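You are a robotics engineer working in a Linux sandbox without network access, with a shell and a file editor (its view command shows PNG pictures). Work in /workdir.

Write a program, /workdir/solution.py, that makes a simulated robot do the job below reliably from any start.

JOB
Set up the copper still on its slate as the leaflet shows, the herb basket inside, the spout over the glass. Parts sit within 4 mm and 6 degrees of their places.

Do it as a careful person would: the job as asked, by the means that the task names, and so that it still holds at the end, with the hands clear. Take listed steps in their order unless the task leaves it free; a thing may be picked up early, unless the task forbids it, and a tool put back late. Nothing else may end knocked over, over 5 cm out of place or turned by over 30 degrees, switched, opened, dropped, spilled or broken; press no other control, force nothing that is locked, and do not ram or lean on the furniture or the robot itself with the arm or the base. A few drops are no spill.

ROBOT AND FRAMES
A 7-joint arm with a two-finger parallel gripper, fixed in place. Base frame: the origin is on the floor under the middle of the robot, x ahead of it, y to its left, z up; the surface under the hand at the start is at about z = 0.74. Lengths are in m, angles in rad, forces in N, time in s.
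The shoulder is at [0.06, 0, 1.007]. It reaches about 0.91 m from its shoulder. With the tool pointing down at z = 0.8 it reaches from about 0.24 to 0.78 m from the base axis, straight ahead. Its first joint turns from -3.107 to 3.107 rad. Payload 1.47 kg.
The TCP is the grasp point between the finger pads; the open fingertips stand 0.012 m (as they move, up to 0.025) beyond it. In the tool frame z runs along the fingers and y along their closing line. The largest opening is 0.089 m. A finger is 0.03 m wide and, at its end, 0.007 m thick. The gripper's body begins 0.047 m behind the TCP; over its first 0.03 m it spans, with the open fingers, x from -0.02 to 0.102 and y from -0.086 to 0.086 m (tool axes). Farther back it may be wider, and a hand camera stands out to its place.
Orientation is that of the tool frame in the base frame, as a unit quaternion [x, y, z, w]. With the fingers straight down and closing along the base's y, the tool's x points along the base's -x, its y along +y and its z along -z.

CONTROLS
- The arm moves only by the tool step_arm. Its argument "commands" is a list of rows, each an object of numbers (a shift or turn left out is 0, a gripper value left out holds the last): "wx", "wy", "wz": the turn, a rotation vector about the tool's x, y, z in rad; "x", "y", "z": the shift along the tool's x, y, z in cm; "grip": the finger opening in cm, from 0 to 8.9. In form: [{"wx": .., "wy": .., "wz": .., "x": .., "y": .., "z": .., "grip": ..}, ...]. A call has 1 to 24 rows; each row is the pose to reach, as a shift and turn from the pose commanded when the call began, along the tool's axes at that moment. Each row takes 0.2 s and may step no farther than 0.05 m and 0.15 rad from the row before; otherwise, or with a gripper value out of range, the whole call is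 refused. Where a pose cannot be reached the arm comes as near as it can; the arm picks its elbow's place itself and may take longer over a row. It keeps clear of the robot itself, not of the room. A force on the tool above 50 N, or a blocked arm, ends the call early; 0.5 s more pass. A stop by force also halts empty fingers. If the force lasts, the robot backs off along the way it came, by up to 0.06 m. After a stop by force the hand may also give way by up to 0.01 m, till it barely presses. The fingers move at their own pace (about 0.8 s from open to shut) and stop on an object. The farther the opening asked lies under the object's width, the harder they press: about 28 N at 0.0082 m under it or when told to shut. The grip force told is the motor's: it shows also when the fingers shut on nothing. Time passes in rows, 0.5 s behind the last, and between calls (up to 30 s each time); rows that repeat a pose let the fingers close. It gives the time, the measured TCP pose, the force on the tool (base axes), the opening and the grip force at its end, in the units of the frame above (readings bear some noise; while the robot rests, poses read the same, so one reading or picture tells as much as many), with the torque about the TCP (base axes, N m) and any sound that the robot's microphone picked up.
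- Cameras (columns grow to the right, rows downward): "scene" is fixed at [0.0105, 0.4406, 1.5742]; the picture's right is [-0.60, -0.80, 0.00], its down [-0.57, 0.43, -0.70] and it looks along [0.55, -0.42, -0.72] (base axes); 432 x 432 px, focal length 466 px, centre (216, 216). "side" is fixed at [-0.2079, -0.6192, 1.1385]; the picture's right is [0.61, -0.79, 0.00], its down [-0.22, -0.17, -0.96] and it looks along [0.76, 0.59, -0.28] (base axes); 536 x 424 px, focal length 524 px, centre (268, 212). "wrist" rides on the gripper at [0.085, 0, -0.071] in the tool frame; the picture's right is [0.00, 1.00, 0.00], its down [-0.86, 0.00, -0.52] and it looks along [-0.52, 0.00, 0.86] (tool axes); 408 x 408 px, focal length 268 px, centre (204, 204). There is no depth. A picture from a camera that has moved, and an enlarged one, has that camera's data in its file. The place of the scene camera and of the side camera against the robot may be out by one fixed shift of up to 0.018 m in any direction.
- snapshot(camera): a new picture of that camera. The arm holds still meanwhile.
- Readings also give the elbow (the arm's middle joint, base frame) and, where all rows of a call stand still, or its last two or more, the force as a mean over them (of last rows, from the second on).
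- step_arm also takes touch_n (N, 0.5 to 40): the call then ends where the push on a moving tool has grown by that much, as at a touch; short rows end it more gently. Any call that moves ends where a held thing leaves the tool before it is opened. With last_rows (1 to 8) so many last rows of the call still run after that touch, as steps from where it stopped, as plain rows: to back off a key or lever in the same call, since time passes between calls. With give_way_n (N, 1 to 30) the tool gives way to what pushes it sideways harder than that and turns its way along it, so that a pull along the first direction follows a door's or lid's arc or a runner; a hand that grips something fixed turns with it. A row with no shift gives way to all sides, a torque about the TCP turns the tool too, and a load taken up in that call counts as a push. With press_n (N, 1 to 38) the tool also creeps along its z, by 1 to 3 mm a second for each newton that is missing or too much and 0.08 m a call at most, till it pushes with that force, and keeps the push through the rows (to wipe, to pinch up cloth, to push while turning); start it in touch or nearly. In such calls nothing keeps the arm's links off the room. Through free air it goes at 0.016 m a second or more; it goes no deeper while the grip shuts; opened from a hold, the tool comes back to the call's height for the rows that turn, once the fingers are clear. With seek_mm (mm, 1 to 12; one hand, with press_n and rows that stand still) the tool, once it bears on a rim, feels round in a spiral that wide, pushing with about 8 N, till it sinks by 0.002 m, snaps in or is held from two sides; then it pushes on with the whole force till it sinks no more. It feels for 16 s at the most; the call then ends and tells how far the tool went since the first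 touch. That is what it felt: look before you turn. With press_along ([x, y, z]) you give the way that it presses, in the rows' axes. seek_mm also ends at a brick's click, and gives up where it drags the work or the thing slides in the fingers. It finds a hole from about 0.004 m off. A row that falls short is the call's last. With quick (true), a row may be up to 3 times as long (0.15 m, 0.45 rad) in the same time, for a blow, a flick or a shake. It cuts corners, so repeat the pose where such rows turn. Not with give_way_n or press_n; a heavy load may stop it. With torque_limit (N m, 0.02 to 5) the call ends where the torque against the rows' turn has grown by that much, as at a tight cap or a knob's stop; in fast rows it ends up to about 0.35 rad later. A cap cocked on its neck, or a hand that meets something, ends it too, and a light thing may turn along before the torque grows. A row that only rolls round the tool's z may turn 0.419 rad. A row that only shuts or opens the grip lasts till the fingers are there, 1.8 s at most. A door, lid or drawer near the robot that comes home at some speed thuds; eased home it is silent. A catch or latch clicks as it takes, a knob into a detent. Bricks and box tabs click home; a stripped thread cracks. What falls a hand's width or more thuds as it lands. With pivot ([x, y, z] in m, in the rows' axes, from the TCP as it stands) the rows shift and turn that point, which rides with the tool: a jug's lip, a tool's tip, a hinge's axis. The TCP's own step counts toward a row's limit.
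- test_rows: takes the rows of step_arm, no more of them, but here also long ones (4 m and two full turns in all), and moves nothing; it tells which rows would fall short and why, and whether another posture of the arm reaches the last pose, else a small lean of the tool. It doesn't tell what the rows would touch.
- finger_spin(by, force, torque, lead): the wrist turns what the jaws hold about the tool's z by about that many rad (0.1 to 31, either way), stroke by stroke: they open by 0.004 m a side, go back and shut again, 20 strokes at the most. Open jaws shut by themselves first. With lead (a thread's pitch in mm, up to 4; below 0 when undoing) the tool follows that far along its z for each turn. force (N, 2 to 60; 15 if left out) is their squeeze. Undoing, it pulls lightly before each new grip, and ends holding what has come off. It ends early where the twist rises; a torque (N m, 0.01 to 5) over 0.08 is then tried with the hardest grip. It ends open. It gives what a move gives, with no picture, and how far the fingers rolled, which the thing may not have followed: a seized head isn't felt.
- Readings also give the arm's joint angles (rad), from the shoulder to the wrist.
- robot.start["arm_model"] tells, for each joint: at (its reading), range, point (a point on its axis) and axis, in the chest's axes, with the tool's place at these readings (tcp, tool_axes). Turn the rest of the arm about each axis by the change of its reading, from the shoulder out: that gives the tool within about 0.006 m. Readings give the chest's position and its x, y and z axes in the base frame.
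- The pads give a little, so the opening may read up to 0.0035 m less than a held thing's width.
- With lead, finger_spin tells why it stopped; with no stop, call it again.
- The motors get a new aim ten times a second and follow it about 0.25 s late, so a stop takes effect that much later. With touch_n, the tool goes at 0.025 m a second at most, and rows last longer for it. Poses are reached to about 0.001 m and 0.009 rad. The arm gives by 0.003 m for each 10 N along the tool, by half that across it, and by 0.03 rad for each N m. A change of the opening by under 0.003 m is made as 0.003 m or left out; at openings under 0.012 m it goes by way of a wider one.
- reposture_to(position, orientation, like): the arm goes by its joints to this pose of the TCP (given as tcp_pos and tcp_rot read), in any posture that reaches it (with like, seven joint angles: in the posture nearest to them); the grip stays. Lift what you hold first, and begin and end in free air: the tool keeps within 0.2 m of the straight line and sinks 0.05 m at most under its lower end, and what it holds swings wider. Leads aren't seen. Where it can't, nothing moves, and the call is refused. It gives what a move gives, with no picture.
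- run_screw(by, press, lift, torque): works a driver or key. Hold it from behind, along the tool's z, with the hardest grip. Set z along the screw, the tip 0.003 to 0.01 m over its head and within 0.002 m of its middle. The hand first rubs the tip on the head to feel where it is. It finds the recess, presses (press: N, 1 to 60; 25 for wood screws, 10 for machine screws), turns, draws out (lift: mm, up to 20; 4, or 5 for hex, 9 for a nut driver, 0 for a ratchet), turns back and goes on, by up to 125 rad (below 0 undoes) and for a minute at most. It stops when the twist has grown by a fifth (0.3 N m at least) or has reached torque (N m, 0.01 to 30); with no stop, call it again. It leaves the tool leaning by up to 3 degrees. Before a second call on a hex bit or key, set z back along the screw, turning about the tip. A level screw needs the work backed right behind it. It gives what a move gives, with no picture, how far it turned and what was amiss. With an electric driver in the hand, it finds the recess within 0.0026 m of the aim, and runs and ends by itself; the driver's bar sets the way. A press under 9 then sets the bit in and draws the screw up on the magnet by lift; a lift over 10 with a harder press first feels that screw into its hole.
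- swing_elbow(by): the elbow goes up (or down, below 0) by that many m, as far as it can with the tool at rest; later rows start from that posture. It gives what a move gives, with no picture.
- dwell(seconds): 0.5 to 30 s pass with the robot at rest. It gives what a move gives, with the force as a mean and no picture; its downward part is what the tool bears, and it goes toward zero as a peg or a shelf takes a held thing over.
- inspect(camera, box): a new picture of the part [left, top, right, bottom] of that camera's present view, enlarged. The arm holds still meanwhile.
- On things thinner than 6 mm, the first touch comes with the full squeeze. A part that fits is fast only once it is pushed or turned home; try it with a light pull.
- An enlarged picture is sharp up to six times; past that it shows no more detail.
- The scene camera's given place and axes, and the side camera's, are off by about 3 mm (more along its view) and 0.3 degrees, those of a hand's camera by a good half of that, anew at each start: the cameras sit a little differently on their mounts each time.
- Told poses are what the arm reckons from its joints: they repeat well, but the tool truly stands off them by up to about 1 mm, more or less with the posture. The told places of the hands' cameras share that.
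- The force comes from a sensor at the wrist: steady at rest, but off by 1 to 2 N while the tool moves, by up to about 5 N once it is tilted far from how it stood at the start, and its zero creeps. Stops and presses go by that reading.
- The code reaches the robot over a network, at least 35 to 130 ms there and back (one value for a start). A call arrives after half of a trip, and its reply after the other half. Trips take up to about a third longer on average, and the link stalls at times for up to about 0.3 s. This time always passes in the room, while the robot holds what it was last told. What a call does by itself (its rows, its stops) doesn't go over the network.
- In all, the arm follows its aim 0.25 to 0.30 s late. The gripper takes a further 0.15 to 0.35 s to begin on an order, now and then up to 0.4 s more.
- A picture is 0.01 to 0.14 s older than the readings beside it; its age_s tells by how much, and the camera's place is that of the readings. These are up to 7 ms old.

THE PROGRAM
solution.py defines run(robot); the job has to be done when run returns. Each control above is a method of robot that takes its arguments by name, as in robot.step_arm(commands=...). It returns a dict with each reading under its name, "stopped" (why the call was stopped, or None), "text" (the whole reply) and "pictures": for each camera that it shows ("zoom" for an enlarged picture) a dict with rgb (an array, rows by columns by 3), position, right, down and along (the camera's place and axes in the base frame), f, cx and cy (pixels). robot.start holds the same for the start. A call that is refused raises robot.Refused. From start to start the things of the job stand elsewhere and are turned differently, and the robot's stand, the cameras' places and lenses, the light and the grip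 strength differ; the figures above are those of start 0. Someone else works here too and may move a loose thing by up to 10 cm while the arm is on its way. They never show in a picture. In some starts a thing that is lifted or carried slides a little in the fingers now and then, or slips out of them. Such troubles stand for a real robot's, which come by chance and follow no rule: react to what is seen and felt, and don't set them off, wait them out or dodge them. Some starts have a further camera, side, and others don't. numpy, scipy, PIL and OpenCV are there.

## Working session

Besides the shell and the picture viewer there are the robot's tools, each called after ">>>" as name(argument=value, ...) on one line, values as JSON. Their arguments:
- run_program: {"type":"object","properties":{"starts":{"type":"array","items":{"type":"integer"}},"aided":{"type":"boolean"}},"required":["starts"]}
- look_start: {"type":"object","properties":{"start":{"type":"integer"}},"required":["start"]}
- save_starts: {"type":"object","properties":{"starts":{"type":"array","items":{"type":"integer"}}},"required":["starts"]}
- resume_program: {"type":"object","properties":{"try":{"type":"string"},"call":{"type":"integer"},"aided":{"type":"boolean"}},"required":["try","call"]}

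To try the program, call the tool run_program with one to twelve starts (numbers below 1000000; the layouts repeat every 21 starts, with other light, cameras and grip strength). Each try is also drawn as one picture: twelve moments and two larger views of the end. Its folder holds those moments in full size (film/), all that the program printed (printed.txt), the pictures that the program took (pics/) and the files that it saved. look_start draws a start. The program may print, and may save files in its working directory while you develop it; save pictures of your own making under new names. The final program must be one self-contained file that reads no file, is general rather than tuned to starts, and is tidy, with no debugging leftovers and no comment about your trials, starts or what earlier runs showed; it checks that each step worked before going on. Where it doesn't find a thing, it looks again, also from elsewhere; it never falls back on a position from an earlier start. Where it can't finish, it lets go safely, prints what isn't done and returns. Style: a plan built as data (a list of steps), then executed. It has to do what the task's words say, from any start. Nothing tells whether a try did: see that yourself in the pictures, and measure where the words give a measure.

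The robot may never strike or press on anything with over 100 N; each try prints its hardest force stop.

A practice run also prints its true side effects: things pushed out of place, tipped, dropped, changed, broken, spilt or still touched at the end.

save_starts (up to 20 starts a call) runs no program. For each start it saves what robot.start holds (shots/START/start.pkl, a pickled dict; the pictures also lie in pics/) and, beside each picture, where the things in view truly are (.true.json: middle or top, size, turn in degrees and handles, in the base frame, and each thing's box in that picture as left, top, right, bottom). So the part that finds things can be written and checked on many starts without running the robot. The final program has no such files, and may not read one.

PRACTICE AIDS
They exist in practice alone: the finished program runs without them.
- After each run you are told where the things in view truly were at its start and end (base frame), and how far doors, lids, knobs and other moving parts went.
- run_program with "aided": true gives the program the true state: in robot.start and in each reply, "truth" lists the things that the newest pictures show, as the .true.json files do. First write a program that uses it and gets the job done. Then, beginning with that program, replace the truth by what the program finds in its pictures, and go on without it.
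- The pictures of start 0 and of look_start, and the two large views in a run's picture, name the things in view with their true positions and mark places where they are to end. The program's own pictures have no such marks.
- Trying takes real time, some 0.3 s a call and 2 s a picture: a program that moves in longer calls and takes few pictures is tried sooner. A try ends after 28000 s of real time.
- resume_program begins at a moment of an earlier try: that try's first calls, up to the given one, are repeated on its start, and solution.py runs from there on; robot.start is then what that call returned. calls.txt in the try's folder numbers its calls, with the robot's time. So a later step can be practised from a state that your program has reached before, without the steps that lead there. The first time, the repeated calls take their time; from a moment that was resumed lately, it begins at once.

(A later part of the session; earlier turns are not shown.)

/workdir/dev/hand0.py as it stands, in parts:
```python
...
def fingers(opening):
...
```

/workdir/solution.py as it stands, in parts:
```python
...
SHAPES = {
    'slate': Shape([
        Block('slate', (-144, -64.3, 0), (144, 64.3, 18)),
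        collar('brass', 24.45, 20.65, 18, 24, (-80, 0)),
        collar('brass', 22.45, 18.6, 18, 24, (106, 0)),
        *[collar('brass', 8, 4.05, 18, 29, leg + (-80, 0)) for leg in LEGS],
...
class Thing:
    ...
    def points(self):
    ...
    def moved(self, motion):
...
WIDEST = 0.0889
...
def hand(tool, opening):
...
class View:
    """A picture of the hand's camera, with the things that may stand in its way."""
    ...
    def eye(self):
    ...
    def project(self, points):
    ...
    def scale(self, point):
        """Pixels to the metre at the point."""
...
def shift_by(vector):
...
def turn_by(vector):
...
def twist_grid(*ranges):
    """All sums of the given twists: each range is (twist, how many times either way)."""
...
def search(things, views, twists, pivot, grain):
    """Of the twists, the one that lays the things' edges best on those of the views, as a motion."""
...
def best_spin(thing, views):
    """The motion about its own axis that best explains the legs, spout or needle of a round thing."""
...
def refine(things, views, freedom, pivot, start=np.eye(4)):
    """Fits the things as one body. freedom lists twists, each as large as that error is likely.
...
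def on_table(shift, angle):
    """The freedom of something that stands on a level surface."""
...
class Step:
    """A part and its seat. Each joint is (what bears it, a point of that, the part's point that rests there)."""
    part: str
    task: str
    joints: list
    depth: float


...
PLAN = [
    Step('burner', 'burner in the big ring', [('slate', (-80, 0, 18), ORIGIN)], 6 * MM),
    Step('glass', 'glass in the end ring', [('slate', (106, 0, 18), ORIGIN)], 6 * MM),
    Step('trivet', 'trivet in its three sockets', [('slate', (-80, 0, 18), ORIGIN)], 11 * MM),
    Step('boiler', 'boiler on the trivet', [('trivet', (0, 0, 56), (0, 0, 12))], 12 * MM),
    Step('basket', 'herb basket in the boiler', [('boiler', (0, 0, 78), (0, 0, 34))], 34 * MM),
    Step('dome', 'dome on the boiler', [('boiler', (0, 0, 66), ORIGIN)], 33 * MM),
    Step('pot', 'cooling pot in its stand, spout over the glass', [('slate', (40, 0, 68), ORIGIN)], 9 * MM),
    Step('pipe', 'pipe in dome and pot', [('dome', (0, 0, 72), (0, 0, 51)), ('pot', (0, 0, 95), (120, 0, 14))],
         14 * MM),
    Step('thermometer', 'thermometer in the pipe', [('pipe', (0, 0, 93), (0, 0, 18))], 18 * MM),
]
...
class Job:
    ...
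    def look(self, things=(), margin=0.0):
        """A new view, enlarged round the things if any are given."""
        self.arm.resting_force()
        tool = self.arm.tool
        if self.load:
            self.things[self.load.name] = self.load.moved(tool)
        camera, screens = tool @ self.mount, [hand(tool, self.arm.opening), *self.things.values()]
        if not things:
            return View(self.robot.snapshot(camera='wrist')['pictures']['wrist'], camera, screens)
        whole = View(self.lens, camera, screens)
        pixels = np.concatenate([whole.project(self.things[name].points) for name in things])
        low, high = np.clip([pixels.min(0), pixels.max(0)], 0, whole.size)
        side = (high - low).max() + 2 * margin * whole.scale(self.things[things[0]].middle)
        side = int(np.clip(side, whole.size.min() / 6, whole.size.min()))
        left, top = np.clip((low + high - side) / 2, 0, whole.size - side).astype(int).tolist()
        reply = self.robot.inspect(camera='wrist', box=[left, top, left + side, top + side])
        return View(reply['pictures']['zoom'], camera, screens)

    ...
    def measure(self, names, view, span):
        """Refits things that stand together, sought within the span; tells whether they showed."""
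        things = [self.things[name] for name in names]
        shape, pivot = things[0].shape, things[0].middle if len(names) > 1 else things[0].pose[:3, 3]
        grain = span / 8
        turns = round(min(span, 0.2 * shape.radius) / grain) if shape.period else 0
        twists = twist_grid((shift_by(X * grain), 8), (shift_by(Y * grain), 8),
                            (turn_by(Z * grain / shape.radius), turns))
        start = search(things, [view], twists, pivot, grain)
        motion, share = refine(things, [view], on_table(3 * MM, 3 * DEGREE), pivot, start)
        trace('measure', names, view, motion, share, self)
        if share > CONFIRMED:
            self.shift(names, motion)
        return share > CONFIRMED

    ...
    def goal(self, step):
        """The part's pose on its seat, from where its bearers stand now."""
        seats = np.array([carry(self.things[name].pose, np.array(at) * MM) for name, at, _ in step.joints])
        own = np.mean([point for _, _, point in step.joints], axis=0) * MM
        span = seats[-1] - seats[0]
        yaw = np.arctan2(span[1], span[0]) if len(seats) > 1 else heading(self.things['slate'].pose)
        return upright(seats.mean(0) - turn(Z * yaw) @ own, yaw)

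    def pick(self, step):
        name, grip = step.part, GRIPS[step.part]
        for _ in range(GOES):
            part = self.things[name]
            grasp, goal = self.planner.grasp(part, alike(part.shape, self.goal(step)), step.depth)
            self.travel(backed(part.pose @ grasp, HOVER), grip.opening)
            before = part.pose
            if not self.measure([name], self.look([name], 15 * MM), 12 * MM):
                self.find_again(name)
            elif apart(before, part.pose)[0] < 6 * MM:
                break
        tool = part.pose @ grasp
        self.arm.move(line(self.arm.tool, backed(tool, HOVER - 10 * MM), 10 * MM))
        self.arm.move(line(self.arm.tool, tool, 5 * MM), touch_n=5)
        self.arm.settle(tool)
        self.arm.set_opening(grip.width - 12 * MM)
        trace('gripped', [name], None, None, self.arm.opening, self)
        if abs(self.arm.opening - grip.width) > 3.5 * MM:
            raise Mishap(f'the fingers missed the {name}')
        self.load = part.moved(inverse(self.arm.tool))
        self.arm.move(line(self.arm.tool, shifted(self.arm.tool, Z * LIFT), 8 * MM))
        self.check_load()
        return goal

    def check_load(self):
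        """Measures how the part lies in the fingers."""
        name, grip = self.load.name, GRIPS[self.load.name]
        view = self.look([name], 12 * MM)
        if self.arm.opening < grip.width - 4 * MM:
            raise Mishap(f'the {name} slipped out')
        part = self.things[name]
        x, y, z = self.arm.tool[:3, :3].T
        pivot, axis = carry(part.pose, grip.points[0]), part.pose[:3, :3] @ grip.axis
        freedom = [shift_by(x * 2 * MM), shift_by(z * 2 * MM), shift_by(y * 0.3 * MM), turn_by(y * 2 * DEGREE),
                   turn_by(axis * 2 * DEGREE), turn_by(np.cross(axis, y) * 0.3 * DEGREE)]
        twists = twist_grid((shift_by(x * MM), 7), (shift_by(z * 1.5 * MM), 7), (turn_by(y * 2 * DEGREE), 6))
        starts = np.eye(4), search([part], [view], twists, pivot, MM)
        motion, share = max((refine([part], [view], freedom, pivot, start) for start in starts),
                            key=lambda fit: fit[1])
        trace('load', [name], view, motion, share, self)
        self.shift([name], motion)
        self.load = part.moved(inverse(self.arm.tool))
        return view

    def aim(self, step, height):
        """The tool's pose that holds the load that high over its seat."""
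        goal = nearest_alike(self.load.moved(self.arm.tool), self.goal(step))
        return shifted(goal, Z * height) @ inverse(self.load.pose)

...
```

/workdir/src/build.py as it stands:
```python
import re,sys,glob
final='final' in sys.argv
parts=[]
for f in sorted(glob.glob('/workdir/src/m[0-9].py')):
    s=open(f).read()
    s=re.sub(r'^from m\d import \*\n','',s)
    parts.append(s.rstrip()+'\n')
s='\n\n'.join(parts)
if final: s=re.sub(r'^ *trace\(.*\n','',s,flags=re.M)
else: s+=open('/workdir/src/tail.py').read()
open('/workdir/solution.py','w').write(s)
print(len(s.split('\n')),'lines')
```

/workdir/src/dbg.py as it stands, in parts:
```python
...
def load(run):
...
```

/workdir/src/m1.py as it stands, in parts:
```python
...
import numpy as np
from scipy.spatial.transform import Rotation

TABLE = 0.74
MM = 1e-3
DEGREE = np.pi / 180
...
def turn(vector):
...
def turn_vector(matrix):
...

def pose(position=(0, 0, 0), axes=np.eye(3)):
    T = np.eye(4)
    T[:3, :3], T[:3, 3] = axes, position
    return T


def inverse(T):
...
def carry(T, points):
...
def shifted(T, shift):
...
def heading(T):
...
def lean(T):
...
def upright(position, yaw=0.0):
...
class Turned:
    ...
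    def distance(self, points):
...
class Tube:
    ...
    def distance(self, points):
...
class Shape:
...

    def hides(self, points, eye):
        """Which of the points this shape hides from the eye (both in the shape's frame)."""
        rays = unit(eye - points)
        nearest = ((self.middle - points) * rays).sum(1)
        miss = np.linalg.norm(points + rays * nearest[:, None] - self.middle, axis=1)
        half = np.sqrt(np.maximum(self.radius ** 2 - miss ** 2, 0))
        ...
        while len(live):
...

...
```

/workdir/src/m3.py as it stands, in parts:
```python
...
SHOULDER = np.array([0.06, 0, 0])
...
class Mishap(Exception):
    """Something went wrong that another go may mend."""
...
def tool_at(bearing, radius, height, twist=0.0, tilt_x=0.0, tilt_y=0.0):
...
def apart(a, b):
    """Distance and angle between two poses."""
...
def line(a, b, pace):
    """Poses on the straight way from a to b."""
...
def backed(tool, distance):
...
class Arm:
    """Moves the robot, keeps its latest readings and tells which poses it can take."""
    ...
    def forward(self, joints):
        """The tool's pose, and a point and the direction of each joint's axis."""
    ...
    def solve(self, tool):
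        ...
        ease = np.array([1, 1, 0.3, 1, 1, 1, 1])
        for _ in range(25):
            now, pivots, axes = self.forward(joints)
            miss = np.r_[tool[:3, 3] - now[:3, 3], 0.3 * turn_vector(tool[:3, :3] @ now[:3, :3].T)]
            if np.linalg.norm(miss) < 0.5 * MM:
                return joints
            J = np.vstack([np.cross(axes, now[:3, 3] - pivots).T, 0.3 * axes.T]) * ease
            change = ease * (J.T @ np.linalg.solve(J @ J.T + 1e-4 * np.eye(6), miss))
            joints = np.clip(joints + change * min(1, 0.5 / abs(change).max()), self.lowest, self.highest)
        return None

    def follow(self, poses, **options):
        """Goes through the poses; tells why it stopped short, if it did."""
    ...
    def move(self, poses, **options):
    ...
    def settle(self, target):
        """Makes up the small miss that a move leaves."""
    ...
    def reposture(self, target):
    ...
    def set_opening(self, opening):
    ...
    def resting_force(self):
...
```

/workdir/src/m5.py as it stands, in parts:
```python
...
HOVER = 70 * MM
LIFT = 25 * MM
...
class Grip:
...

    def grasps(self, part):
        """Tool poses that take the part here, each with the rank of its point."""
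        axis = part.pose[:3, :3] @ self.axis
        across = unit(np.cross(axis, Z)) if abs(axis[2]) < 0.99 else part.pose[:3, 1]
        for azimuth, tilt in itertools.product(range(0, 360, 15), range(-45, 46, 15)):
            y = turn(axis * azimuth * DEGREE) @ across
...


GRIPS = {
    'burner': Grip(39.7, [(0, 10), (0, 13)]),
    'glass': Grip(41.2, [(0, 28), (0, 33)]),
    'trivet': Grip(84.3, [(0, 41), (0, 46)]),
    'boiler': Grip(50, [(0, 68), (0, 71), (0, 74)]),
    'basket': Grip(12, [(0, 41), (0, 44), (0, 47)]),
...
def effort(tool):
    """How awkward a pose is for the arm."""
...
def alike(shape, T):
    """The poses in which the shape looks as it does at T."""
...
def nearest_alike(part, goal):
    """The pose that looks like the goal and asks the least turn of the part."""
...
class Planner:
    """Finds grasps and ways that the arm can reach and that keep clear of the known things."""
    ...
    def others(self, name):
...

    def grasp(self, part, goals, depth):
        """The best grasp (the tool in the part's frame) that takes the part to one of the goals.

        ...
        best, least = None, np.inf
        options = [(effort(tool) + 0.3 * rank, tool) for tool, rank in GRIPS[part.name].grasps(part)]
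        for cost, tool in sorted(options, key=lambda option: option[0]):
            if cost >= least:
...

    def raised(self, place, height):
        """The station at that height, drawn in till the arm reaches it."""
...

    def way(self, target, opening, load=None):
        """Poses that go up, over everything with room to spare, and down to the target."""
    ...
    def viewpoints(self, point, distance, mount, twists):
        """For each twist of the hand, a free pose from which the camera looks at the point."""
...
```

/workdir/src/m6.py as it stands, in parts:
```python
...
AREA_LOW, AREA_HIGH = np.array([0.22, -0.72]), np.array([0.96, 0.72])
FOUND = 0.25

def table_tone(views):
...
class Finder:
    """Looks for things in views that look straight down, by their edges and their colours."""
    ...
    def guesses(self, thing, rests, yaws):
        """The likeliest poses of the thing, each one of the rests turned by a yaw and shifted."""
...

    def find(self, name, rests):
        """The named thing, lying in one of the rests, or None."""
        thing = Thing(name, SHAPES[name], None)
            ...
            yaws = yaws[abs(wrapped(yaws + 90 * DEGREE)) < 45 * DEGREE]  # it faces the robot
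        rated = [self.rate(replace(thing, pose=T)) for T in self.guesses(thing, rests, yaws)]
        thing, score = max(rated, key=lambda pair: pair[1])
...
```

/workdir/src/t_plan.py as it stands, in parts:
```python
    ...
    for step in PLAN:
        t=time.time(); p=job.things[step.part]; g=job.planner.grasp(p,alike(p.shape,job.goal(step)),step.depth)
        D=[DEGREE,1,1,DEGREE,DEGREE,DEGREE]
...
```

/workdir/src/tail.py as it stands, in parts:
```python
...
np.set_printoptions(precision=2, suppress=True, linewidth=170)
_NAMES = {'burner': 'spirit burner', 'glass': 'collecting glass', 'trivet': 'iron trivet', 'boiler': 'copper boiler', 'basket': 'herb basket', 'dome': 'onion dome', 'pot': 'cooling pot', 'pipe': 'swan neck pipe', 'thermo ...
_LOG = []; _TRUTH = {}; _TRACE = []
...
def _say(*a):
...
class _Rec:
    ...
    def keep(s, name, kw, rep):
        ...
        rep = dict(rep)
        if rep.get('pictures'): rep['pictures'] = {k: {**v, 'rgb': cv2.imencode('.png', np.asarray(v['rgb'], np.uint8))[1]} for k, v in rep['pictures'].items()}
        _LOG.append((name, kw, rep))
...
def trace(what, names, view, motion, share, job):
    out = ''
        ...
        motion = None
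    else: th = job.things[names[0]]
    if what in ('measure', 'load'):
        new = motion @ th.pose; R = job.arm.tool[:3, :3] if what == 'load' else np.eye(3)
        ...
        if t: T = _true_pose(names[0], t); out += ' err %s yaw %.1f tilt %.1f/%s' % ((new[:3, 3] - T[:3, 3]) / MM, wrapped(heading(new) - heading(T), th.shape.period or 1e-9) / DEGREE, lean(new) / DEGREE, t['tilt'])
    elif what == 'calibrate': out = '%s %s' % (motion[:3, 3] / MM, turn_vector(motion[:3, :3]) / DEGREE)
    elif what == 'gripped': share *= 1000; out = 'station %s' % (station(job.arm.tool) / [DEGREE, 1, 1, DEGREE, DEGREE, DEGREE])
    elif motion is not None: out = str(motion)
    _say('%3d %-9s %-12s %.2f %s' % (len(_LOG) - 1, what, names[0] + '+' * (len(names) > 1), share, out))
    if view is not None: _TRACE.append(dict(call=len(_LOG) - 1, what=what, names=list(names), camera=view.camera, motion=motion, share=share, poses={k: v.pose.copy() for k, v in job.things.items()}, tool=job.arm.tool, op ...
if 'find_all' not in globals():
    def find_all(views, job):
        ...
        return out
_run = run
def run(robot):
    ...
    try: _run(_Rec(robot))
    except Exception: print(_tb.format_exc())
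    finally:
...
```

```bash
cd /workdir/src; python - <<'E'
import re
def sub(f,a,b,c=1):
    s=open(f).read(); assert a in s,(f,a); open(f,'w').write(s.replace(a,b,c))
sub('m1.py','from scipy.spatial.transform import Rotation','from scipy.spatial import ConvexHull\nfrom scipy.spatial.transform import Rotation')
sub('m1.py','''    def hides(self, points, eye):
        """Which of the points this shape hides''','''    def rests(self):
        """The poses in which the shape can stand or lie on the table, upright first."""
        planes, centre = ConvexHull(self.points).equations, self.points.mean(0)
        found = [upright(Z * TABLE)]
        for *down, offset in planes[np.argsort(-planes @ np.r_[centre, 1])]:
            foot = centre - np.multiply(down, centre @ down + offset)
            T = pose(Z * (TABLE - offset), Rotation.align_vectors([-Z], [down])[0].as_matrix())
            known = any(abs(lean(T) - lean(U)) < 0.2 and (self.round or T[2, :3] @ U[2, :3] > 0.9) for U in found)
            if not known and (planes @ np.r_[foot, 1]).max() < 0.2 * MM:
                found.append(T)
        return found

    def hides(self, points, eye):
        """Which of the points this shape hides''')
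sub('m3.py','''        for _ in range(25):
            now, pivots, axes = self.forward(joints)
            miss = np.r_[tool[:3, 3] - now[:3, 3], 0.3 * turn_vector(tool[:3, :3] @ now[:3, :3].T)]
            if np.linalg.norm(miss) < 0.5 * MM:
                return joints
''','''        misses = [np.inf] * 3
        while True:
            now, pivots, axes = self.forward(joints)
            miss = np.r_[tool[:3, 3] - now[:3, 3], 0.3 * turn_vector(tool[:3, :3] @ now[:3, :3].T)]
            misses.append(np.linalg.norm(miss))
            if misses[-1] < 0.5 * MM:
                return joints
            if misses[-1] > 0.8 * misses[-4]:
                return None
''')
sub('m3.py','''self.lowest, self.highest)
        return None
''','''self.lowest, self.highest)
''')
sub('m5.py','''    def grasps(self, part):
        """Tool poses that take the part here, each with the rank of its point."""''','''    def grasps(self, part, grain):
        """Tool poses that take the part here, so many degrees apart, each with the rank of its point."""''')
sub('m5.py','itertools.product(range(0, 360, 15), range(-45, 46, 15))','itertools.product(range(0, 360, grain), range(-60, 61, grain))')
sub('m5.py','''    def grasp(self, part, goals, depth):''','''    def grasp(self, part, goals, depth, grain):''')
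sub('m5.py','''        options = [(effort(tool) + 0.3 * rank, tool) for tool, rank in GRIPS[part.name].grasps(part)]
''','''        spout = part.pose[:3, 0] * (part.name == 'pot')  # has to face the camera, which sits along the tool's x
        options = [(effort(tool) + 0.3 * rank + 2 * (1 - spout @ tool[:3, 0]), tool)
                   for tool, rank in GRIPS[part.name].grasps(part, grain)]
''')
sub('m5.py','''    def raised(self, place, height):''','''    def free_spots(self, part):
        """Places on the table with room round them and in easy reach, the best first."""
        spots = np.array([(x, y, TABLE) for x in np.arange(0.32, 0.7, 0.03) for y in np.arange(-0.5, 0.5, 0.03)])
        room = np.min([thing.distance(spots + Z * 15 * MM) for thing in self.others(part.name)], axis=0)
        reach = np.linalg.norm((spots - SHOULDER)[:, :2], axis=1)
        cost = -np.minimum(room, 0.14) + 0.2 * abs(reach - 0.48) + 0.05 * np.linalg.norm(spots - part.middle, axis=1)
        return spots[np.argsort(cost)]

    def raised(self, place, height):''')
sub('m6.py','FOUND = 0.25','FOUND = 0.18')
sub('m6.py','''    def find(self, name, rests):
        """The named thing, lying in one of the rests, or None."""''','''    def find(self, name, rests, hints=()):
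        """The named thing, near one of the hinted poses or anywhere in one of the rests, or None."""''')
sub('m6.py','for T in self.guesses(thing, rests, yaws)]','for T in [*hints, *self.guesses(thing, rests, yaws)]]')
E
cat > m7.py <<'E'
from m6 import *
# ---------------------------------------------------------------- the job

@dataclass
class Step:
    """A part and its seat. Each joint is (what bears it, a point of that, the part's point that rests there)."""
    part: str
    task: str
    joints: list
    depth: float


ORIGIN = (0, 0, 0)
PLAN = [
    Step('burner', 'burner in the big ring', [('slate', (-80, 0, 18), ORIGIN)], 6 * MM),
    Step('glass', 'glass in the end ring', [('slate', (106, 0, 18), ORIGIN)], 6 * MM),
    Step('trivet', 'trivet in its three sockets', [('slate', (-80, 0, 18), ORIGIN)], 11 * MM),
    Step('boiler', 'boiler on the trivet', [('trivet', (0, 0, 56), (0, 0, 12))], 12 * MM),
    Step('basket', 'herb basket in the boiler', [('boiler', (0, 0, 78), (0, 0, 34))], 34 * MM),
    Step('dome', 'dome on the boiler', [('boiler', (0, 0, 66), ORIGIN)], 33 * MM),
    Step('pot', 'cooling pot in its stand, spout over the glass', [('slate', (40, 0, 68), ORIGIN)], 9 * MM),
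    Step('pipe', 'pipe in dome and pot', [('dome', (0, 0, 72), (0, 0, 51)), ('pot', (0, 0, 95), (120, 0, 14))],
         14 * MM),
    Step('thermometer', 'thermometer in the pipe', [('pipe', (0, 0, 93), (0, 0, 18))], 18 * MM),
]

# From these stops the hand's camera looks straight down.
SURVEY = [tool_at(bearing * DEGREE, radius, 1.1, tilt_y=-31 * DEGREE)
          for radius, bearings in ((0.55, (-50, -30, -10, 10, 30, 50)), (0.36, (55, 20, -20, -55)))
          for bearing in bearings]
PARKED = tool_at(0, 0.3, 1.12)
BIGGEST_FIRST = ['holder', 'pipe', 'boiler', 'pot', 'dome', 'trivet', 'basket', 'burner', 'glass', 'thermometer']
CONFIRMED = 0.45
GOES = 6


class Job:
    def __init__(self, robot):
        self.robot = robot
        self.arm = Arm(robot)
        self.things = {}
        self.planner = Planner(self.arm, self.things)
        self.built = ['slate']
        self.load = None
        self.tone = None
        self.lens = lens = robot.start['pictures']['wrist']
        axes = Rotation.from_matrix(np.c_[lens['right'], lens['down'], lens['along']]).as_matrix()
        self.mount = inverse(self.arm.tool) @ pose(lens['position'], axes)

    # ---- looking

    def look(self, things=(), margin=0.0):
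        """A new view, enlarged round the things if any are given."""
        self.arm.resting_force()
        tool = self.arm.tool
        if self.load:
            self.things[self.load.name] = self.load.moved(tool)
        camera, screens = tool @ self.mount, [hand(tool, self.arm.opening), *self.things.values()]
        if not things:
            return View(self.robot.snapshot(camera='wrist')['pictures']['wrist'], camera, screens)
        whole = View(self.lens, camera, screens)
        pixels = np.concatenate([whole.project(self.things[name].points) for name in things])
        low, high = np.clip([pixels.min(0), pixels.max(0)], 0, whole.size)
        side = (high - low).max() + 2 * margin * whole.scale(self.things[things[0]].middle)
        side = int(np.clip(side, whole.size.min() / 6, whole.size.min()))
        left, top = np.clip((low + high - side) / 2, 0, whole.size - side).astype(int).tolist()
        reply = self.robot.inspect(camera='wrist', box=[left, top, left + side, top + side])
        return View(reply['pictures']['zoom'], camera, screens)

    def overview(self, stops):
        views = []
        for stop in stops:
            self.travel(stop, WIDEST)
            views.append(self.look())
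        return views

    def shift(self, names, motion):
        for name in names:
            self.things[name].pose = motion @ self.things[name].pose

    def measure(self, names, view, span):
        """Refits things that stand together, sought within the span; tells whether they showed."""
        things = [self.things[name] for name in names]
        first, pivot, grain = things[0], things[0].middle, span / 8
        radius, standing = first.shape.radius, lean(first.pose) < 0.1
        turns = 0 if first.shape.round and standing else round(min(span, 0.2 * radius) / grain)
        twists = twist_grid((shift_by(X * grain), 8), (shift_by(Y * grain), 8), (turn_by(Z * grain / radius), turns))
        start = search(things, [view], twists, pivot, grain)
        start = best_spin(first.moved(start), [view]) @ start
        motion, share = refine(things, [view], on_table(3 * MM, 3 * DEGREE), pivot, start)
        trace('measure', names, view, motion, share, self)
        if share > CONFIRMED:
            self.shift(names, motion)
        return share > CONFIRMED

    def spot(self, name, views, rests, hints=()):
        """Finds the thing in the views and takes note of it; tells whether it was there."""
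        thing = Finder(views, self.tone).find(name, rests, hints)
        if thing:
            self.things[name] = thing
            for view in views:
                view.screens.append(thing)
        return bool(thing)

    def seek(self, name, hints=()):
        """Looks for a thing that is not where it was thought to be: close by, then everywhere."""
        stops, rests = SURVEY, SHAPES[name].rests()
        if name in self.things:
            last = self.things.pop(name)
            stops = sorted(stops, key=lambda stop: np.linalg.norm(stop[:3, 3] - last.middle))
            hints = [last.pose, *hints]
        views = []
        for more in (stops[:4], stops[4:], [shifted(stop, -Z * 0.05 - X * 0.08) for stop in SURVEY]):
            views += self.overview(more)
            if self.spot(name, views, rests, hints):
                return
        raise Mishap(f'the {name} is nowhere to be seen')

    def calibrate(self):
        """Measures the slate from all sides, and with it how the camera sits on the hand."""
        slate, sightings = self.things['slate'], []
        twists = np.array([-110, -40, 40, 110]) * DEGREE
        for tool in self.planner.viewpoints(slate.middle, 0.3, self.mount, twists):
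            self.travel(tool, WIDEST)
            view = self.look(['slate'], 10 * MM)
            if self.measure(['slate'], view, 10 * MM):
                sightings.append((view, replace(slate)))
        if len(sightings) < 3:
            raise Mishap('the slate does not show clearly')
        slate.pose, error = calibrate(sightings)
        self.mount = self.mount @ error
        trace('calibrate', ['slate'], view, error, 0, self)
        return error

    def survey(self):
        """Finds all that stands on the table."""
        self.arm.set_opening(WIDEST)
        self.arm.move(line(self.arm.tool, shifted(self.arm.tool, Z * (1.1 - self.arm.tool[2, 3])), 30 * MM))
        self.arm.reposture(SURVEY[0])
        views, standing = self.overview(SURVEY), [upright(Z * TABLE)]
        self.tone = table_tone(views)
        for name in ('slate', 'leaflet'):
            if not self.spot(name, views, standing):
                self.seek(name)
        error = self.calibrate()
        for view in views:
            view.camera = view.camera @ error
        missing = []
        for name in BIGGEST_FIRST:
            held = [shifted(self.things['holder'].pose, Z * 16 * MM)] if name == 'pipe' and not missing else []
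            if not self.spot(name, views, standing, held):
                missing.append(name)
        for name in missing:
            self.seek(name)

    # ---- handling

    def travel(self, target, opening=None):
        if self.load:
            self.arm.move(self.planner.way(target, self.arm.opening, self.load))
        else:
            self.arm.move(self.planner.way(target, max(opening, self.arm.opening)))
            if abs(opening - self.arm.opening) > 2 * MM:
                self.arm.set_opening(opening)

    def goal(self, step):
        """The part's pose on its seat, from where its bearers stand now."""
        seats = np.array([carry(self.things[name].pose, np.array(at) * MM) for name, at, _ in step.joints])
        own = np.mean([point for _, _, point in step.joints], axis=0) * MM
        span = seats[-1] - seats[0]
        yaw = np.arctan2(span[1], span[0]) if len(seats) > 1 else heading(self.things['slate'].pose)
        return upright(seats.mean(0) - turn(Z * yaw) @ own, yaw)

    def choose(self, step):
        """A grasp and the pose that it brings the part to: on its seat, or else on the table."""
        part = self.things[step.part]
        for grain in (15, 5):
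            choice = self.planner.grasp(part, alike(part.shape, self.goal(step)), step.depth, grain)
            if choice:
                return choice
        raise Mishap(f'there is no way to take the {part.name}')

    def pick(self, step):
        """Takes the part up; gives the pose that it is bound for."""
        name, grip = step.part, GRIPS[step.part]
        for _ in range(GOES):
            part = self.things[name]
            planned = part.pose
            grasp, goal = self.choose(step)
            self.travel(backed(planned @ grasp, HOVER), grip.opening)
            if not self.measure([name], self.look([name], 15 * MM), 12 * MM):
                raise Mishap(f'the {name} is not where it was')
            if np.dot(apart(planned, part.pose), [1, 0.05]) < 8 * MM:
                break
        tool = part.pose @ grasp
        self.arm.move(line(self.arm.tool, backed(tool, HOVER - 10 * MM), 10 * MM))
        self.arm.move(line(self.arm.tool, tool, 5 * MM), touch_n=4)
        self.arm.settle(tool)
        if not self.measure([name], self.look([name], 10 * MM), 3 * MM):
            raise Mishap(f'the {name} is not between the fingers')
        self.arm.set_opening(grip.width - 12 * MM)
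        trace('gripped', [name], None, None, self.arm.opening, self)
        if abs(self.arm.opening - grip.width) > 3.5 * MM:
            raise Mishap(f'the fingers missed the {name}')
        self.load = part.moved(inverse(self.arm.tool))
        self.load.pose[1, 3] -= carry(self.load.pose, grip.points[0])[1]  # the fingers centre it
        self.arm.move(line(self.arm.tool, shifted(self.arm.tool, Z * LIFT), 8 * MM))
        self.check_load()
        return goal

    def holding(self):
        return bool(self.load) and abs(self.arm.opening - GRIPS[self.load.name].width) < 5 * MM

    def check_load(self):
        """Measures how the part lies in the fingers."""
        name, grip = self.load.name, GRIPS[self.load.name]
        view = self.look([name], 12 * MM)
        if not self.holding():
            raise Mishap(f'the {name} slipped out')
        part = self.things[name]
        x, y, z = self.arm.tool[:3, :3].T
        pivot, axis = carry(part.pose, grip.points[0]), part.pose[:3, :3] @ grip.axis
        freedom = [shift_by(x * 2 * MM), shift_by(z * 2 * MM), shift_by(y * 0.3 * MM), turn_by(y * 2 * DEGREE),
                   turn_by(axis * 2 * DEGREE), turn_by(np.cross(axis, y) * 0.3 * DEGREE)]
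        twists = twist_grid((shift_by(x * MM), 7), (shift_by(z * 1.5 * MM), 7), (turn_by(y * 2 * DEGREE), 6))
        starts = np.eye(4), search([part], [view], twists, pivot, MM)
        motion, share = max((refine([part], [view], freedom, pivot, start) for start in starts),
                            key=lambda fit: fit[1])
        trace('load', [name], view, motion, share, self)
        if share < CONFIRMED:
            raise Mishap(f'the {name} does not show in the fingers')
        self.shift([name], motion)
        self.load = part.moved(inverse(self.arm.tool))
        return view

    def aim(self, step, height):
        """The tool's pose that holds the load that high over its seat."""
        goal = nearest_alike(self.load.moved(self.arm.tool), self.goal(step))
        return shifted(goal, Z * height) @ inverse(self.load.pose)

    def lower(self, home):
        """Lowers the load till it touches; tells how far short of the tool's pose at home it stopped."""
        stopped = self.arm.follow(line(self.arm.tool, shifted(home, -Z * 3 * MM), 1 * MM), touch_n=4)
        trace('lowered', [self.load.name], None, stopped and stopped[:50], (self.arm.tool[2, 3] - home[2, 3]) / MM, self)
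        return self.arm.tool[2, 3] - home[2, 3]

    def release(self, name):
        """Opens the fingers and draws the hand back."""
        if self.holding():
            self.things[name] = self.load.moved(self.arm.tool)
        self.load = None
        self.arm.set_opening(GRIPS[name].opening)
        self.arm.move(line(self.arm.tool, backed(self.arm.tool, HOVER), 10 * MM))

    def place(self, step, goal):
        self.travel(shifted(goal, Z * (step.depth + LIFT)) @ inverse(self.load.pose))
        if not self.measure(self.built, self.look(self.built), 6 * MM):
            raise Mishap('the slate is not where it was')
        self.check_load()
        for _ in range(3):
            self.arm.move(line(self.arm.tool, self.aim(step, step.depth + 4 * MM), 8 * MM))
            view = self.check_load()
            for name, at, _ in step.joints:
                bearer = self.things[name]
                motion, share = refine([bearer], [view], on_table(0.5 * MM, 0.1 * DEGREE), carry(bearer.pose, np.array(at) * MM))
                trace('measure', [name], view, motion, share, self)
                if share > CONFIRMED:
                    self.shift([name], motion)
            self.arm.settle(self.aim(step, step.depth + 4 * MM))
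            if self.lower(self.aim(step, 0)) < 2.5 * MM:
                break
        else:
            raise Mishap(f'the {step.part} does not go home')
        self.release(step.part)
        part = self.things[step.part]
        part.pose = goal = nearest_alike(part, self.goal(step))
        seen = self.measure([step.part], self.look([step.part], 8 * MM), 5 * MM)
        if not seen or np.dot(apart(goal, part.pose), [1, 0.03]) > 4 * MM:
            raise Mishap(f'the {step.part} does not sit right')
        self.built.append(step.part)

    def do(self, step):
        for _ in range(GOES):
            try:
                return self.place(step, self.pick(step))
            except Mishap as mishap:
                trace('MISHAP', [step.part], None, mishap, 0, self)
                print('MISHAP', step.part, mishap)
                self.look()
                if self.holding():
                    raise
                self.release(step.part)
                self.seek(step.part)
        raise Mishap('too many goes')


def run(robot):
    job = Job(robot)
    job.survey()
    for step in PLAN:
        job.do(step)
    job.travel(PARKED, WIDEST)
    job.look()
E
python - <<'E'
s=open('/workdir/src/tail.py').read()
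a=s.index("if 'find_all' not in globals"); b=s.index('_run = run')
s=s[:a]+s[b:]
s=s.replace("    else: th = job.things[names[0]]\n","    else: th = job.things.get(names[0])\n")
s=s.replace("    elif motion is not None: out = str(motion)\n","    elif motion is not None: out = str(motion)\n    if what == 'MISHAP': out += ' tcp %s w %.1f %s' % (job.arm.tool[:3, 3] * 1000, job.arm.opening * 1000, _TRUTH.get(_NAMES[names[0]]))\n")
s=s.replace("print(_tb.format_exc())","_say(_tb.format_exc()); print(_tb.format_exc().splitlines()[-1])")
open('/workdir/src/tail.py','w').write(s)
E
python build.py; cat > /tmp/t.py <<'E'
import sys,time; sys.path.insert(0,'/workdir')
from solution import *
for k in GRIPS:
    t=time.time(); r=SHAPES[k].rests(); print(k,[(round(lean(T)/DEGREE),round((carry(T,SHAPES[k].points)[:,2].min()-TABLE)*1000,1)) for T in r],round(time.time()-t,2))
E
python /tmp/t.py; sed -i 's/step.depth)$/step.depth,15) or job.planner.grasp(p,alike(p.shape,job.goal(step)),step.depth,5)/' t_plan.py; python t_plan.py 0 1 17
```

```text
1460 lines
burner [(0, np.float64(0.0)), (136, np.float64(0.0)), (90, np.float64(0.0)), (180, np.float64(0.0))] 0.03
glass [(0, np.float64(0.0)), (87, np.float64(0.0)), (180, np.float64(0.0))] 0.02
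trivet [(0, np.float64(0.0)), (180, np.float64(0.0)), (68, np.float64(0.0)), (84, np.float64(0.0)), (106, np.float64(-0.0))] 0.03
boiler [(0, np.float64(0.0)), (118, np.float64(0.0)), (180, np.float64(0.0)), (45, np.float64(0.0)), (66, np.float64(0.0))] 0.2
basket [(0, np.float64(0.0)), (84, np.float64(0.0)), (135, np.float64(0.0)), (180, np.float64(0.0))] 0.02
dome [(0, np.float64(0.0)), (125, np.float64(0.0)), (76, np.float64(0.0)), (90, np.float64(0.0)), (180, np.float64(0.0))] 0.06
pot [(0, np.float64(0.0)), (89, np.float64(0.0)), (118, np.float64(0.0)), (180, np.float64(0.0))] 0.03
pipe [(0, np.float64(0.0)), (95, np.float64(0.0)), (95, np.float64(0.0)), (167, np.float64(0.0)), (17, np.float64(0.0)), (74, np.float64(0.0)), (92, np.float64(0.0))] 0.01
thermometer [(0, np.float64(0.0)), (180, np.float64(-0.0)), (57, np.float64(0.0)), (90, np.float64(0.0))] 0.02
start 0
burner       [-3.88  0.62  0.78 -5.12  0.    0.  ] [ 9.27  0.5   0.79 20.73  0.    0.  ] 11.2 6.9  6.2s
glass        [3.08 0.59 0.79 2.92 0.   0.  ] [-12.21   0.5    0.81 -47.79   0.     0.  ] 23.3 7.2  2.8s
trivet       [ 28.79   0.55   0.79 -27.79   0.     0.  ] [ 9.27  0.5   0.81 -9.27  0.    0.  ] 40.9 27.5  0.1s
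boiler       [ 26.56   0.73   0.83   6.44   0.   -15.  ] [  9.26   0.5    0.9    5.74   0.   -15.  ] 50.0 50.0  0.5s
basket       [16.13  0.65  0.81 -1.13  0.    0.  ] [9.27 0.5  0.91 5.73 0.   0.  ] 41.0 7.0  2.7s
dome         [-45.     0.56   0.82   6.     0.     0.  ] [9.27 0.5  0.95 5.73 0.   0.  ] 50.0 25.0  0.2s
pot          [   1.24    0.31    0.82 -143.24    0.      0.  ] [ -4.67   0.49   0.88 -40.33   0.     0.  ] 50.0 39.0  0.5s
pipe         [-16.5    0.68   0.85 -70.5    0.     0.  ] [  2.78   0.49   0.98 -92.78   0.     0.  ] 33.4 35.0  0.2s
thermometer  [-35.87   0.66   0.79  46.87   0.     0.  ] [   9.27    0.5     1.01 -114.27    0.      0.  ] 21.0 9.2  1.7s
start 1
burner       [-25.64   0.36   0.78  -7.36   0.     0.  ] [ 3.5   0.49  0.79 11.5   0.    0.  ] 13.0 5.6  7.0s
glass        [-21.14   0.82   0.79   2.14  -0.   -30.  ] [-17.33   0.51   0.81 -72.67  -0.   -30.  ] 22.1 11.1  1.0s
trivet       [21.8   0.49  0.79 13.2   0.    0.  ] [ 3.5   0.49  0.81 56.5   0.    0.  ] 40.9 29.9  0.2s
boiler       [15.08  0.64  0.83  4.92  0.    0.  ] [ 3.5   0.49  0.89 -3.5   0.    0.  ] 50.0 50.0  0.1s
basket       [ 32.96   0.72   0.81  -0.96   0.   -15.  ] [  3.51   0.49   0.91  -3.51   0.   -15.  ] 40.5 6.7  2.9s
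dome         [-40.19   0.83   0.82  -0.81   0.   -45.  ] [  3.55   0.48   0.95  -3.55   0.   -45.  ] 50.0 23.3  0.8s
pot          [ -8.39   0.65   0.82 -86.61   0.     0.  ] [-10.41   0.5    0.88 -64.59   0.     0.  ] 49.2 45.9  0.2s
pipe         [-27.42   0.66   0.85 -69.58   0.     0.  ] [ -3.06   0.49   0.98 -86.94   0.     0.  ] 50.0 35.0  0.2s
thermometer  [-44.17   0.59   0.79 -45.83   0.     0.  ] [  3.5    0.49   1.01 101.5    0.     0.  ] 21.0 9.2  1.5s
start 17
burner       [ 8.8   0.63  0.78 -1.8   0.    0.  ] [14.86  0.51  0.79 15.14  0.    0.  ] 13.0 6.9  5.9s
glass        [-15.08   0.71   0.79  -4.92   0.     0.  ] [ -6.52   0.49   0.81 -53.48   0.     0.  ] 21.6 7.2  2.5s
trivet       [44.74  0.42  0.79 -7.74  0.    0.  ] [14.86  0.51  0.81 45.14  0.    0.  ] 40.9 29.9  0.1s
boiler       [ 35.91   0.8    0.84  -5.91   0.   -30.  ] [ 14.86   0.5    0.9    0.14   0.   -30.  ] 50.0 50.0  0.6s
basket       [17.39  0.64  0.81  5.61  0.    0.  ] [14.86  0.51  0.91  0.14  0.    0.  ] 41.0 7.0  2.7s
dome         [6.66 0.28 0.82 2.34 0.   0.  ] [14.86  0.51  0.95  0.14  0.    0.  ] 50.0 25.0  0.2s
pot          [-13.54   0.79   0.82  21.54  -0.   -30.  ] [  1.39   0.49   0.88 -91.39   0.   -30.  ] 49.1 8.7  0.8s
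pipe         [-18.18   0.63   0.85 -89.82   0.     0.  ] [  8.56   0.5    0.98 -98.56   0.     0.  ] 33.2 35.0  0.3s
thermometer  [-34.7    0.66   0.79  -6.3    0.     0.  ] [14.86  0.51  1.01 15.14  0.    0.  ] 21.0 9.2  0.5s
```

>>> run_program(starts=[0,1,2,3], aided=true)

```text
start 0: the program ran to its end; ended at 517 s after 351 calls; force stops 0; side effects: none; picture: runs/010_start0/film.png
truly, at the start (base frame, m): spirit burner middle [0.679, -0.042, 0.759], turned 141.0 degrees; collecting glass middle [0.654, 0.032, 0.762], turned 6.0 degrees; iron trivet middle [0.549, 0.267, 0.768], turned -89.0 degrees; copper boiler middle [0.712, 0.326, 0.779], turned 48.0 degrees; herb basket middle [0.686, 0.181, 0.767], turned 105.0 degrees; onion dome middle [0.459, -0.399, 0.776], turned -54.0 degrees; cooling pot middle [0.357, 0.009, 0.787], turned 173.0 degrees; swan neck pipe middle [0.716, -0.198, 0.803], turned -87.0 degrees; thermometer middle [0.598, -0.389, 0.756], turned 26.0 degrees; slate still base middle [0.55, 0.0, 0.778], turned -90.0 degrees; pipe holder middle [0.717, -0.223, 0.774], turned -87.0 degrees
truly, at the end (base frame, m): spirit burner middle [0.549, 0.08, 0.777], turned -174.0 degrees; collecting glass middle [0.55, -0.106, 0.78], turned -54.0 degrees; iron trivet middle [0.553, 0.08, 0.786], turned -90.0 degrees; copper boiler middle [0.55, 0.08, 0.841], turned 33.0 degrees; herb basket middle [0.551, 0.08, 0.873], turned 105.0 degrees; onion dome middle [0.551, 0.08, 0.904], turned 6.0 degrees; cooling pot middle [0.55, -0.058, 0.855], turned -90.0 degrees; swan neck pipe middle [0.551, 0.02, 0.936], turned -91.0 degrees; thermometer middle [0.552, 0.08, 0.98], turned -90.0 degrees; slate still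 base middle [0.55, 0.0, 0.778], turned -90.0 degrees
calls 352 cpu 79 sim 517

start 1: the program ran to its end; ended at 529 s after 336 calls; force stops 0; side effects: none; picture: runs/010_start1/film.png
truly, at the start (base frame, m): spirit burner middle [0.385, -0.156, 0.759], turned 162.0 degrees; collecting glass middle [0.831, -0.298, 0.762], turned -94.0 degrees; iron trivet middle [0.514, 0.179, 0.768], turned -115.0 degrees; copper boiler middle [0.676, 0.166, 0.779], turned -100.0 degrees; herb basket middle [0.663, 0.391, 0.767], turned 77.0 degrees; onion dome middle [0.699, -0.54, 0.776], turned -146.0 degrees; cooling pot middle [0.692, -0.111, 0.787], turned -110.0 degrees; swan neck pipe middle [0.644, -0.307, 0.803], turned -97.0 degrees; thermometer middle [0.48, -0.408, 0.756], turned 75.0 degrees; slate still base middle [0.55, -0.05, 0.778], turned -90.0 degrees
truly, at the end (base frame, m): spirit burner middle [0.549, 0.03, 0.777], turned -153.0 degrees; collecting glass middle [0.55, -0.156, 0.78], turned -48.0 degrees; iron trivet middle [0.554, 0.029, 0.786], turned -90.0 degrees; copper boiler middle [0.551, 0.029, 0.841], turned -115.0 degrees; herb basket middle [0.551, 0.029, 0.873], turned 47.0 degrees; onion dome middle [0.551, 0.03, 0.904], turned -101.0 degrees; cooling pot middle [0.55, -0.109, 0.855], turned -90.0 degrees; swan neck pipe middle [0.551, -0.03, 0.936], turned -91.0 degrees; thermometer middle [0.552, 0.03, 0.98], turned -90.0 degrees; slate still base middle [0.55, -0.05, 0.778], turned -90.0 degrees
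calls 337 cpu 81 sim 529

start 2: the program ran to its end; ended at 166 s after 95 calls; force stops 0; side effects: hs glass is still touched; picture: runs/010_start2/film.png
truly, at the start (base frame, m): spirit burner middle [0.404, 0.17, 0.759], turned -25.0 degrees; collecting glass middle [0.677, 0.245, 0.762], turned 145.0 degrees; iron trivet middle [0.481, 0.544, 0.768], turned 100.0 degrees; copper boiler middle [0.638, 0.388, 0.779], turned -90.0 degrees; herb basket middle [0.381, 0.42, 0.767], turned -37.0 degrees; onion dome middle [0.308, 0.068, 0.776], turned 75.0 degrees; cooling pot middle [0.572, -0.098, 0.787], turned -169.0 degrees; swan neck pipe middle [0.665, -0.126, 0.803], turned -89.0 degrees; thermometer middle [0.704, -0.154, 0.756], turned 179.0 degrees; slate still base middle [0.55, 0.15, 0.778], turned -90.0 degrees; pipe holder middle [0.666, -0.151, 0.774], turned -89.0 degrees
truly, at the end (base frame, m): spirit burner middle [0.55, 0.23, 0.777], turned -26.0 degrees; collecting glass middle [0.55, 0.045, 0.812], turned -170.0 degrees; iron trivet middle [0.481, 0.544, 0.768], turned 100.0 degrees; copper boiler middle [0.638, 0.388, 0.779], turned -90.0 degrees; herb basket middle [0.381, 0.42, 0.767], turned -37.0 degrees; onion dome middle [0.308, 0.068, 0.776], turned 75.0 degrees; cooling pot middle [0.572, -0.098, 0.787], turned -169.0 degrees; swan neck pipe middle [0.665, -0.126, 0.803], turned -89.0 degrees; thermometer middle [0.704, -0.154, 0.756], turned 179.0 degrees; slate still base middle [0.55, 0.15, 0.778], turned -90.0 degrees; pipe holder middle [0.666, -0.151, 0.774], turned -89.0 degrees; copper still leaflet middle [0.839, 0.214, 0.873], turned -95.0 degrees
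MISHAP glass the slate is not where it was
<run_path>.Mishap: the slate is not where it was
calls 96 cpu 60 sim 166

start 3: the program ran to its end; ended at 487 s after 330 calls; force stops 0; side effects: none; picture: runs/010_start3/film.png
truly, at the start (base frame, m): spirit burner middle [0.696, 0.203, 0.759], turned 155.0 degrees; collecting glass middle [0.566, -0.296, 0.762], turned 84.0 degrees; iron trivet middle [0.429, 0.422, 0.768], turned -102.0 degrees; copper boiler middle [0.721, 0.479, 0.779], turned -116.0 degrees; herb basket middle [0.617, 0.34, 0.767], turned -151.0 degrees; onion dome middle [0.49, -0.188, 0.776], turned 178.0 degrees; cooling pot middle [0.35, 0.012, 0.787], turned -79.0 degrees; swan neck pipe middle [0.67, -0.052, 0.803], turned -95.0 degrees; thermometer middle [0.586, -0.094, 0.756], turned -91.0 degrees
truly, at the end (base frame, m): spirit burner middle [0.551, 0.181, 0.777], turned 170.0 degrees; collecting glass middle [0.55, -0.006, 0.78], turned 54.0 degrees; iron trivet middle [0.553, 0.18, 0.786], turned -90.0 degrees; copper boiler middle [0.55, 0.18, 0.841], turned -131.0 degrees; herb basket middle [0.55, 0.18, 0.873], turned -166.0 degrees; onion dome middle [0.55, 0.181, 0.904], turned -137.0 degrees; cooling pot middle [0.55, 0.042, 0.855], turned -89.0 degrees; swan neck pipe middle [0.551, 0.121, 0.936], turned -90.0 degrees; thermometer middle [0.551, 0.181, 0.98], turned -91.0 degrees; slate still base middle [0.55, 0.1, 0.778], turned -90.0 degrees
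calls 331 cpu 77 sim 487
```

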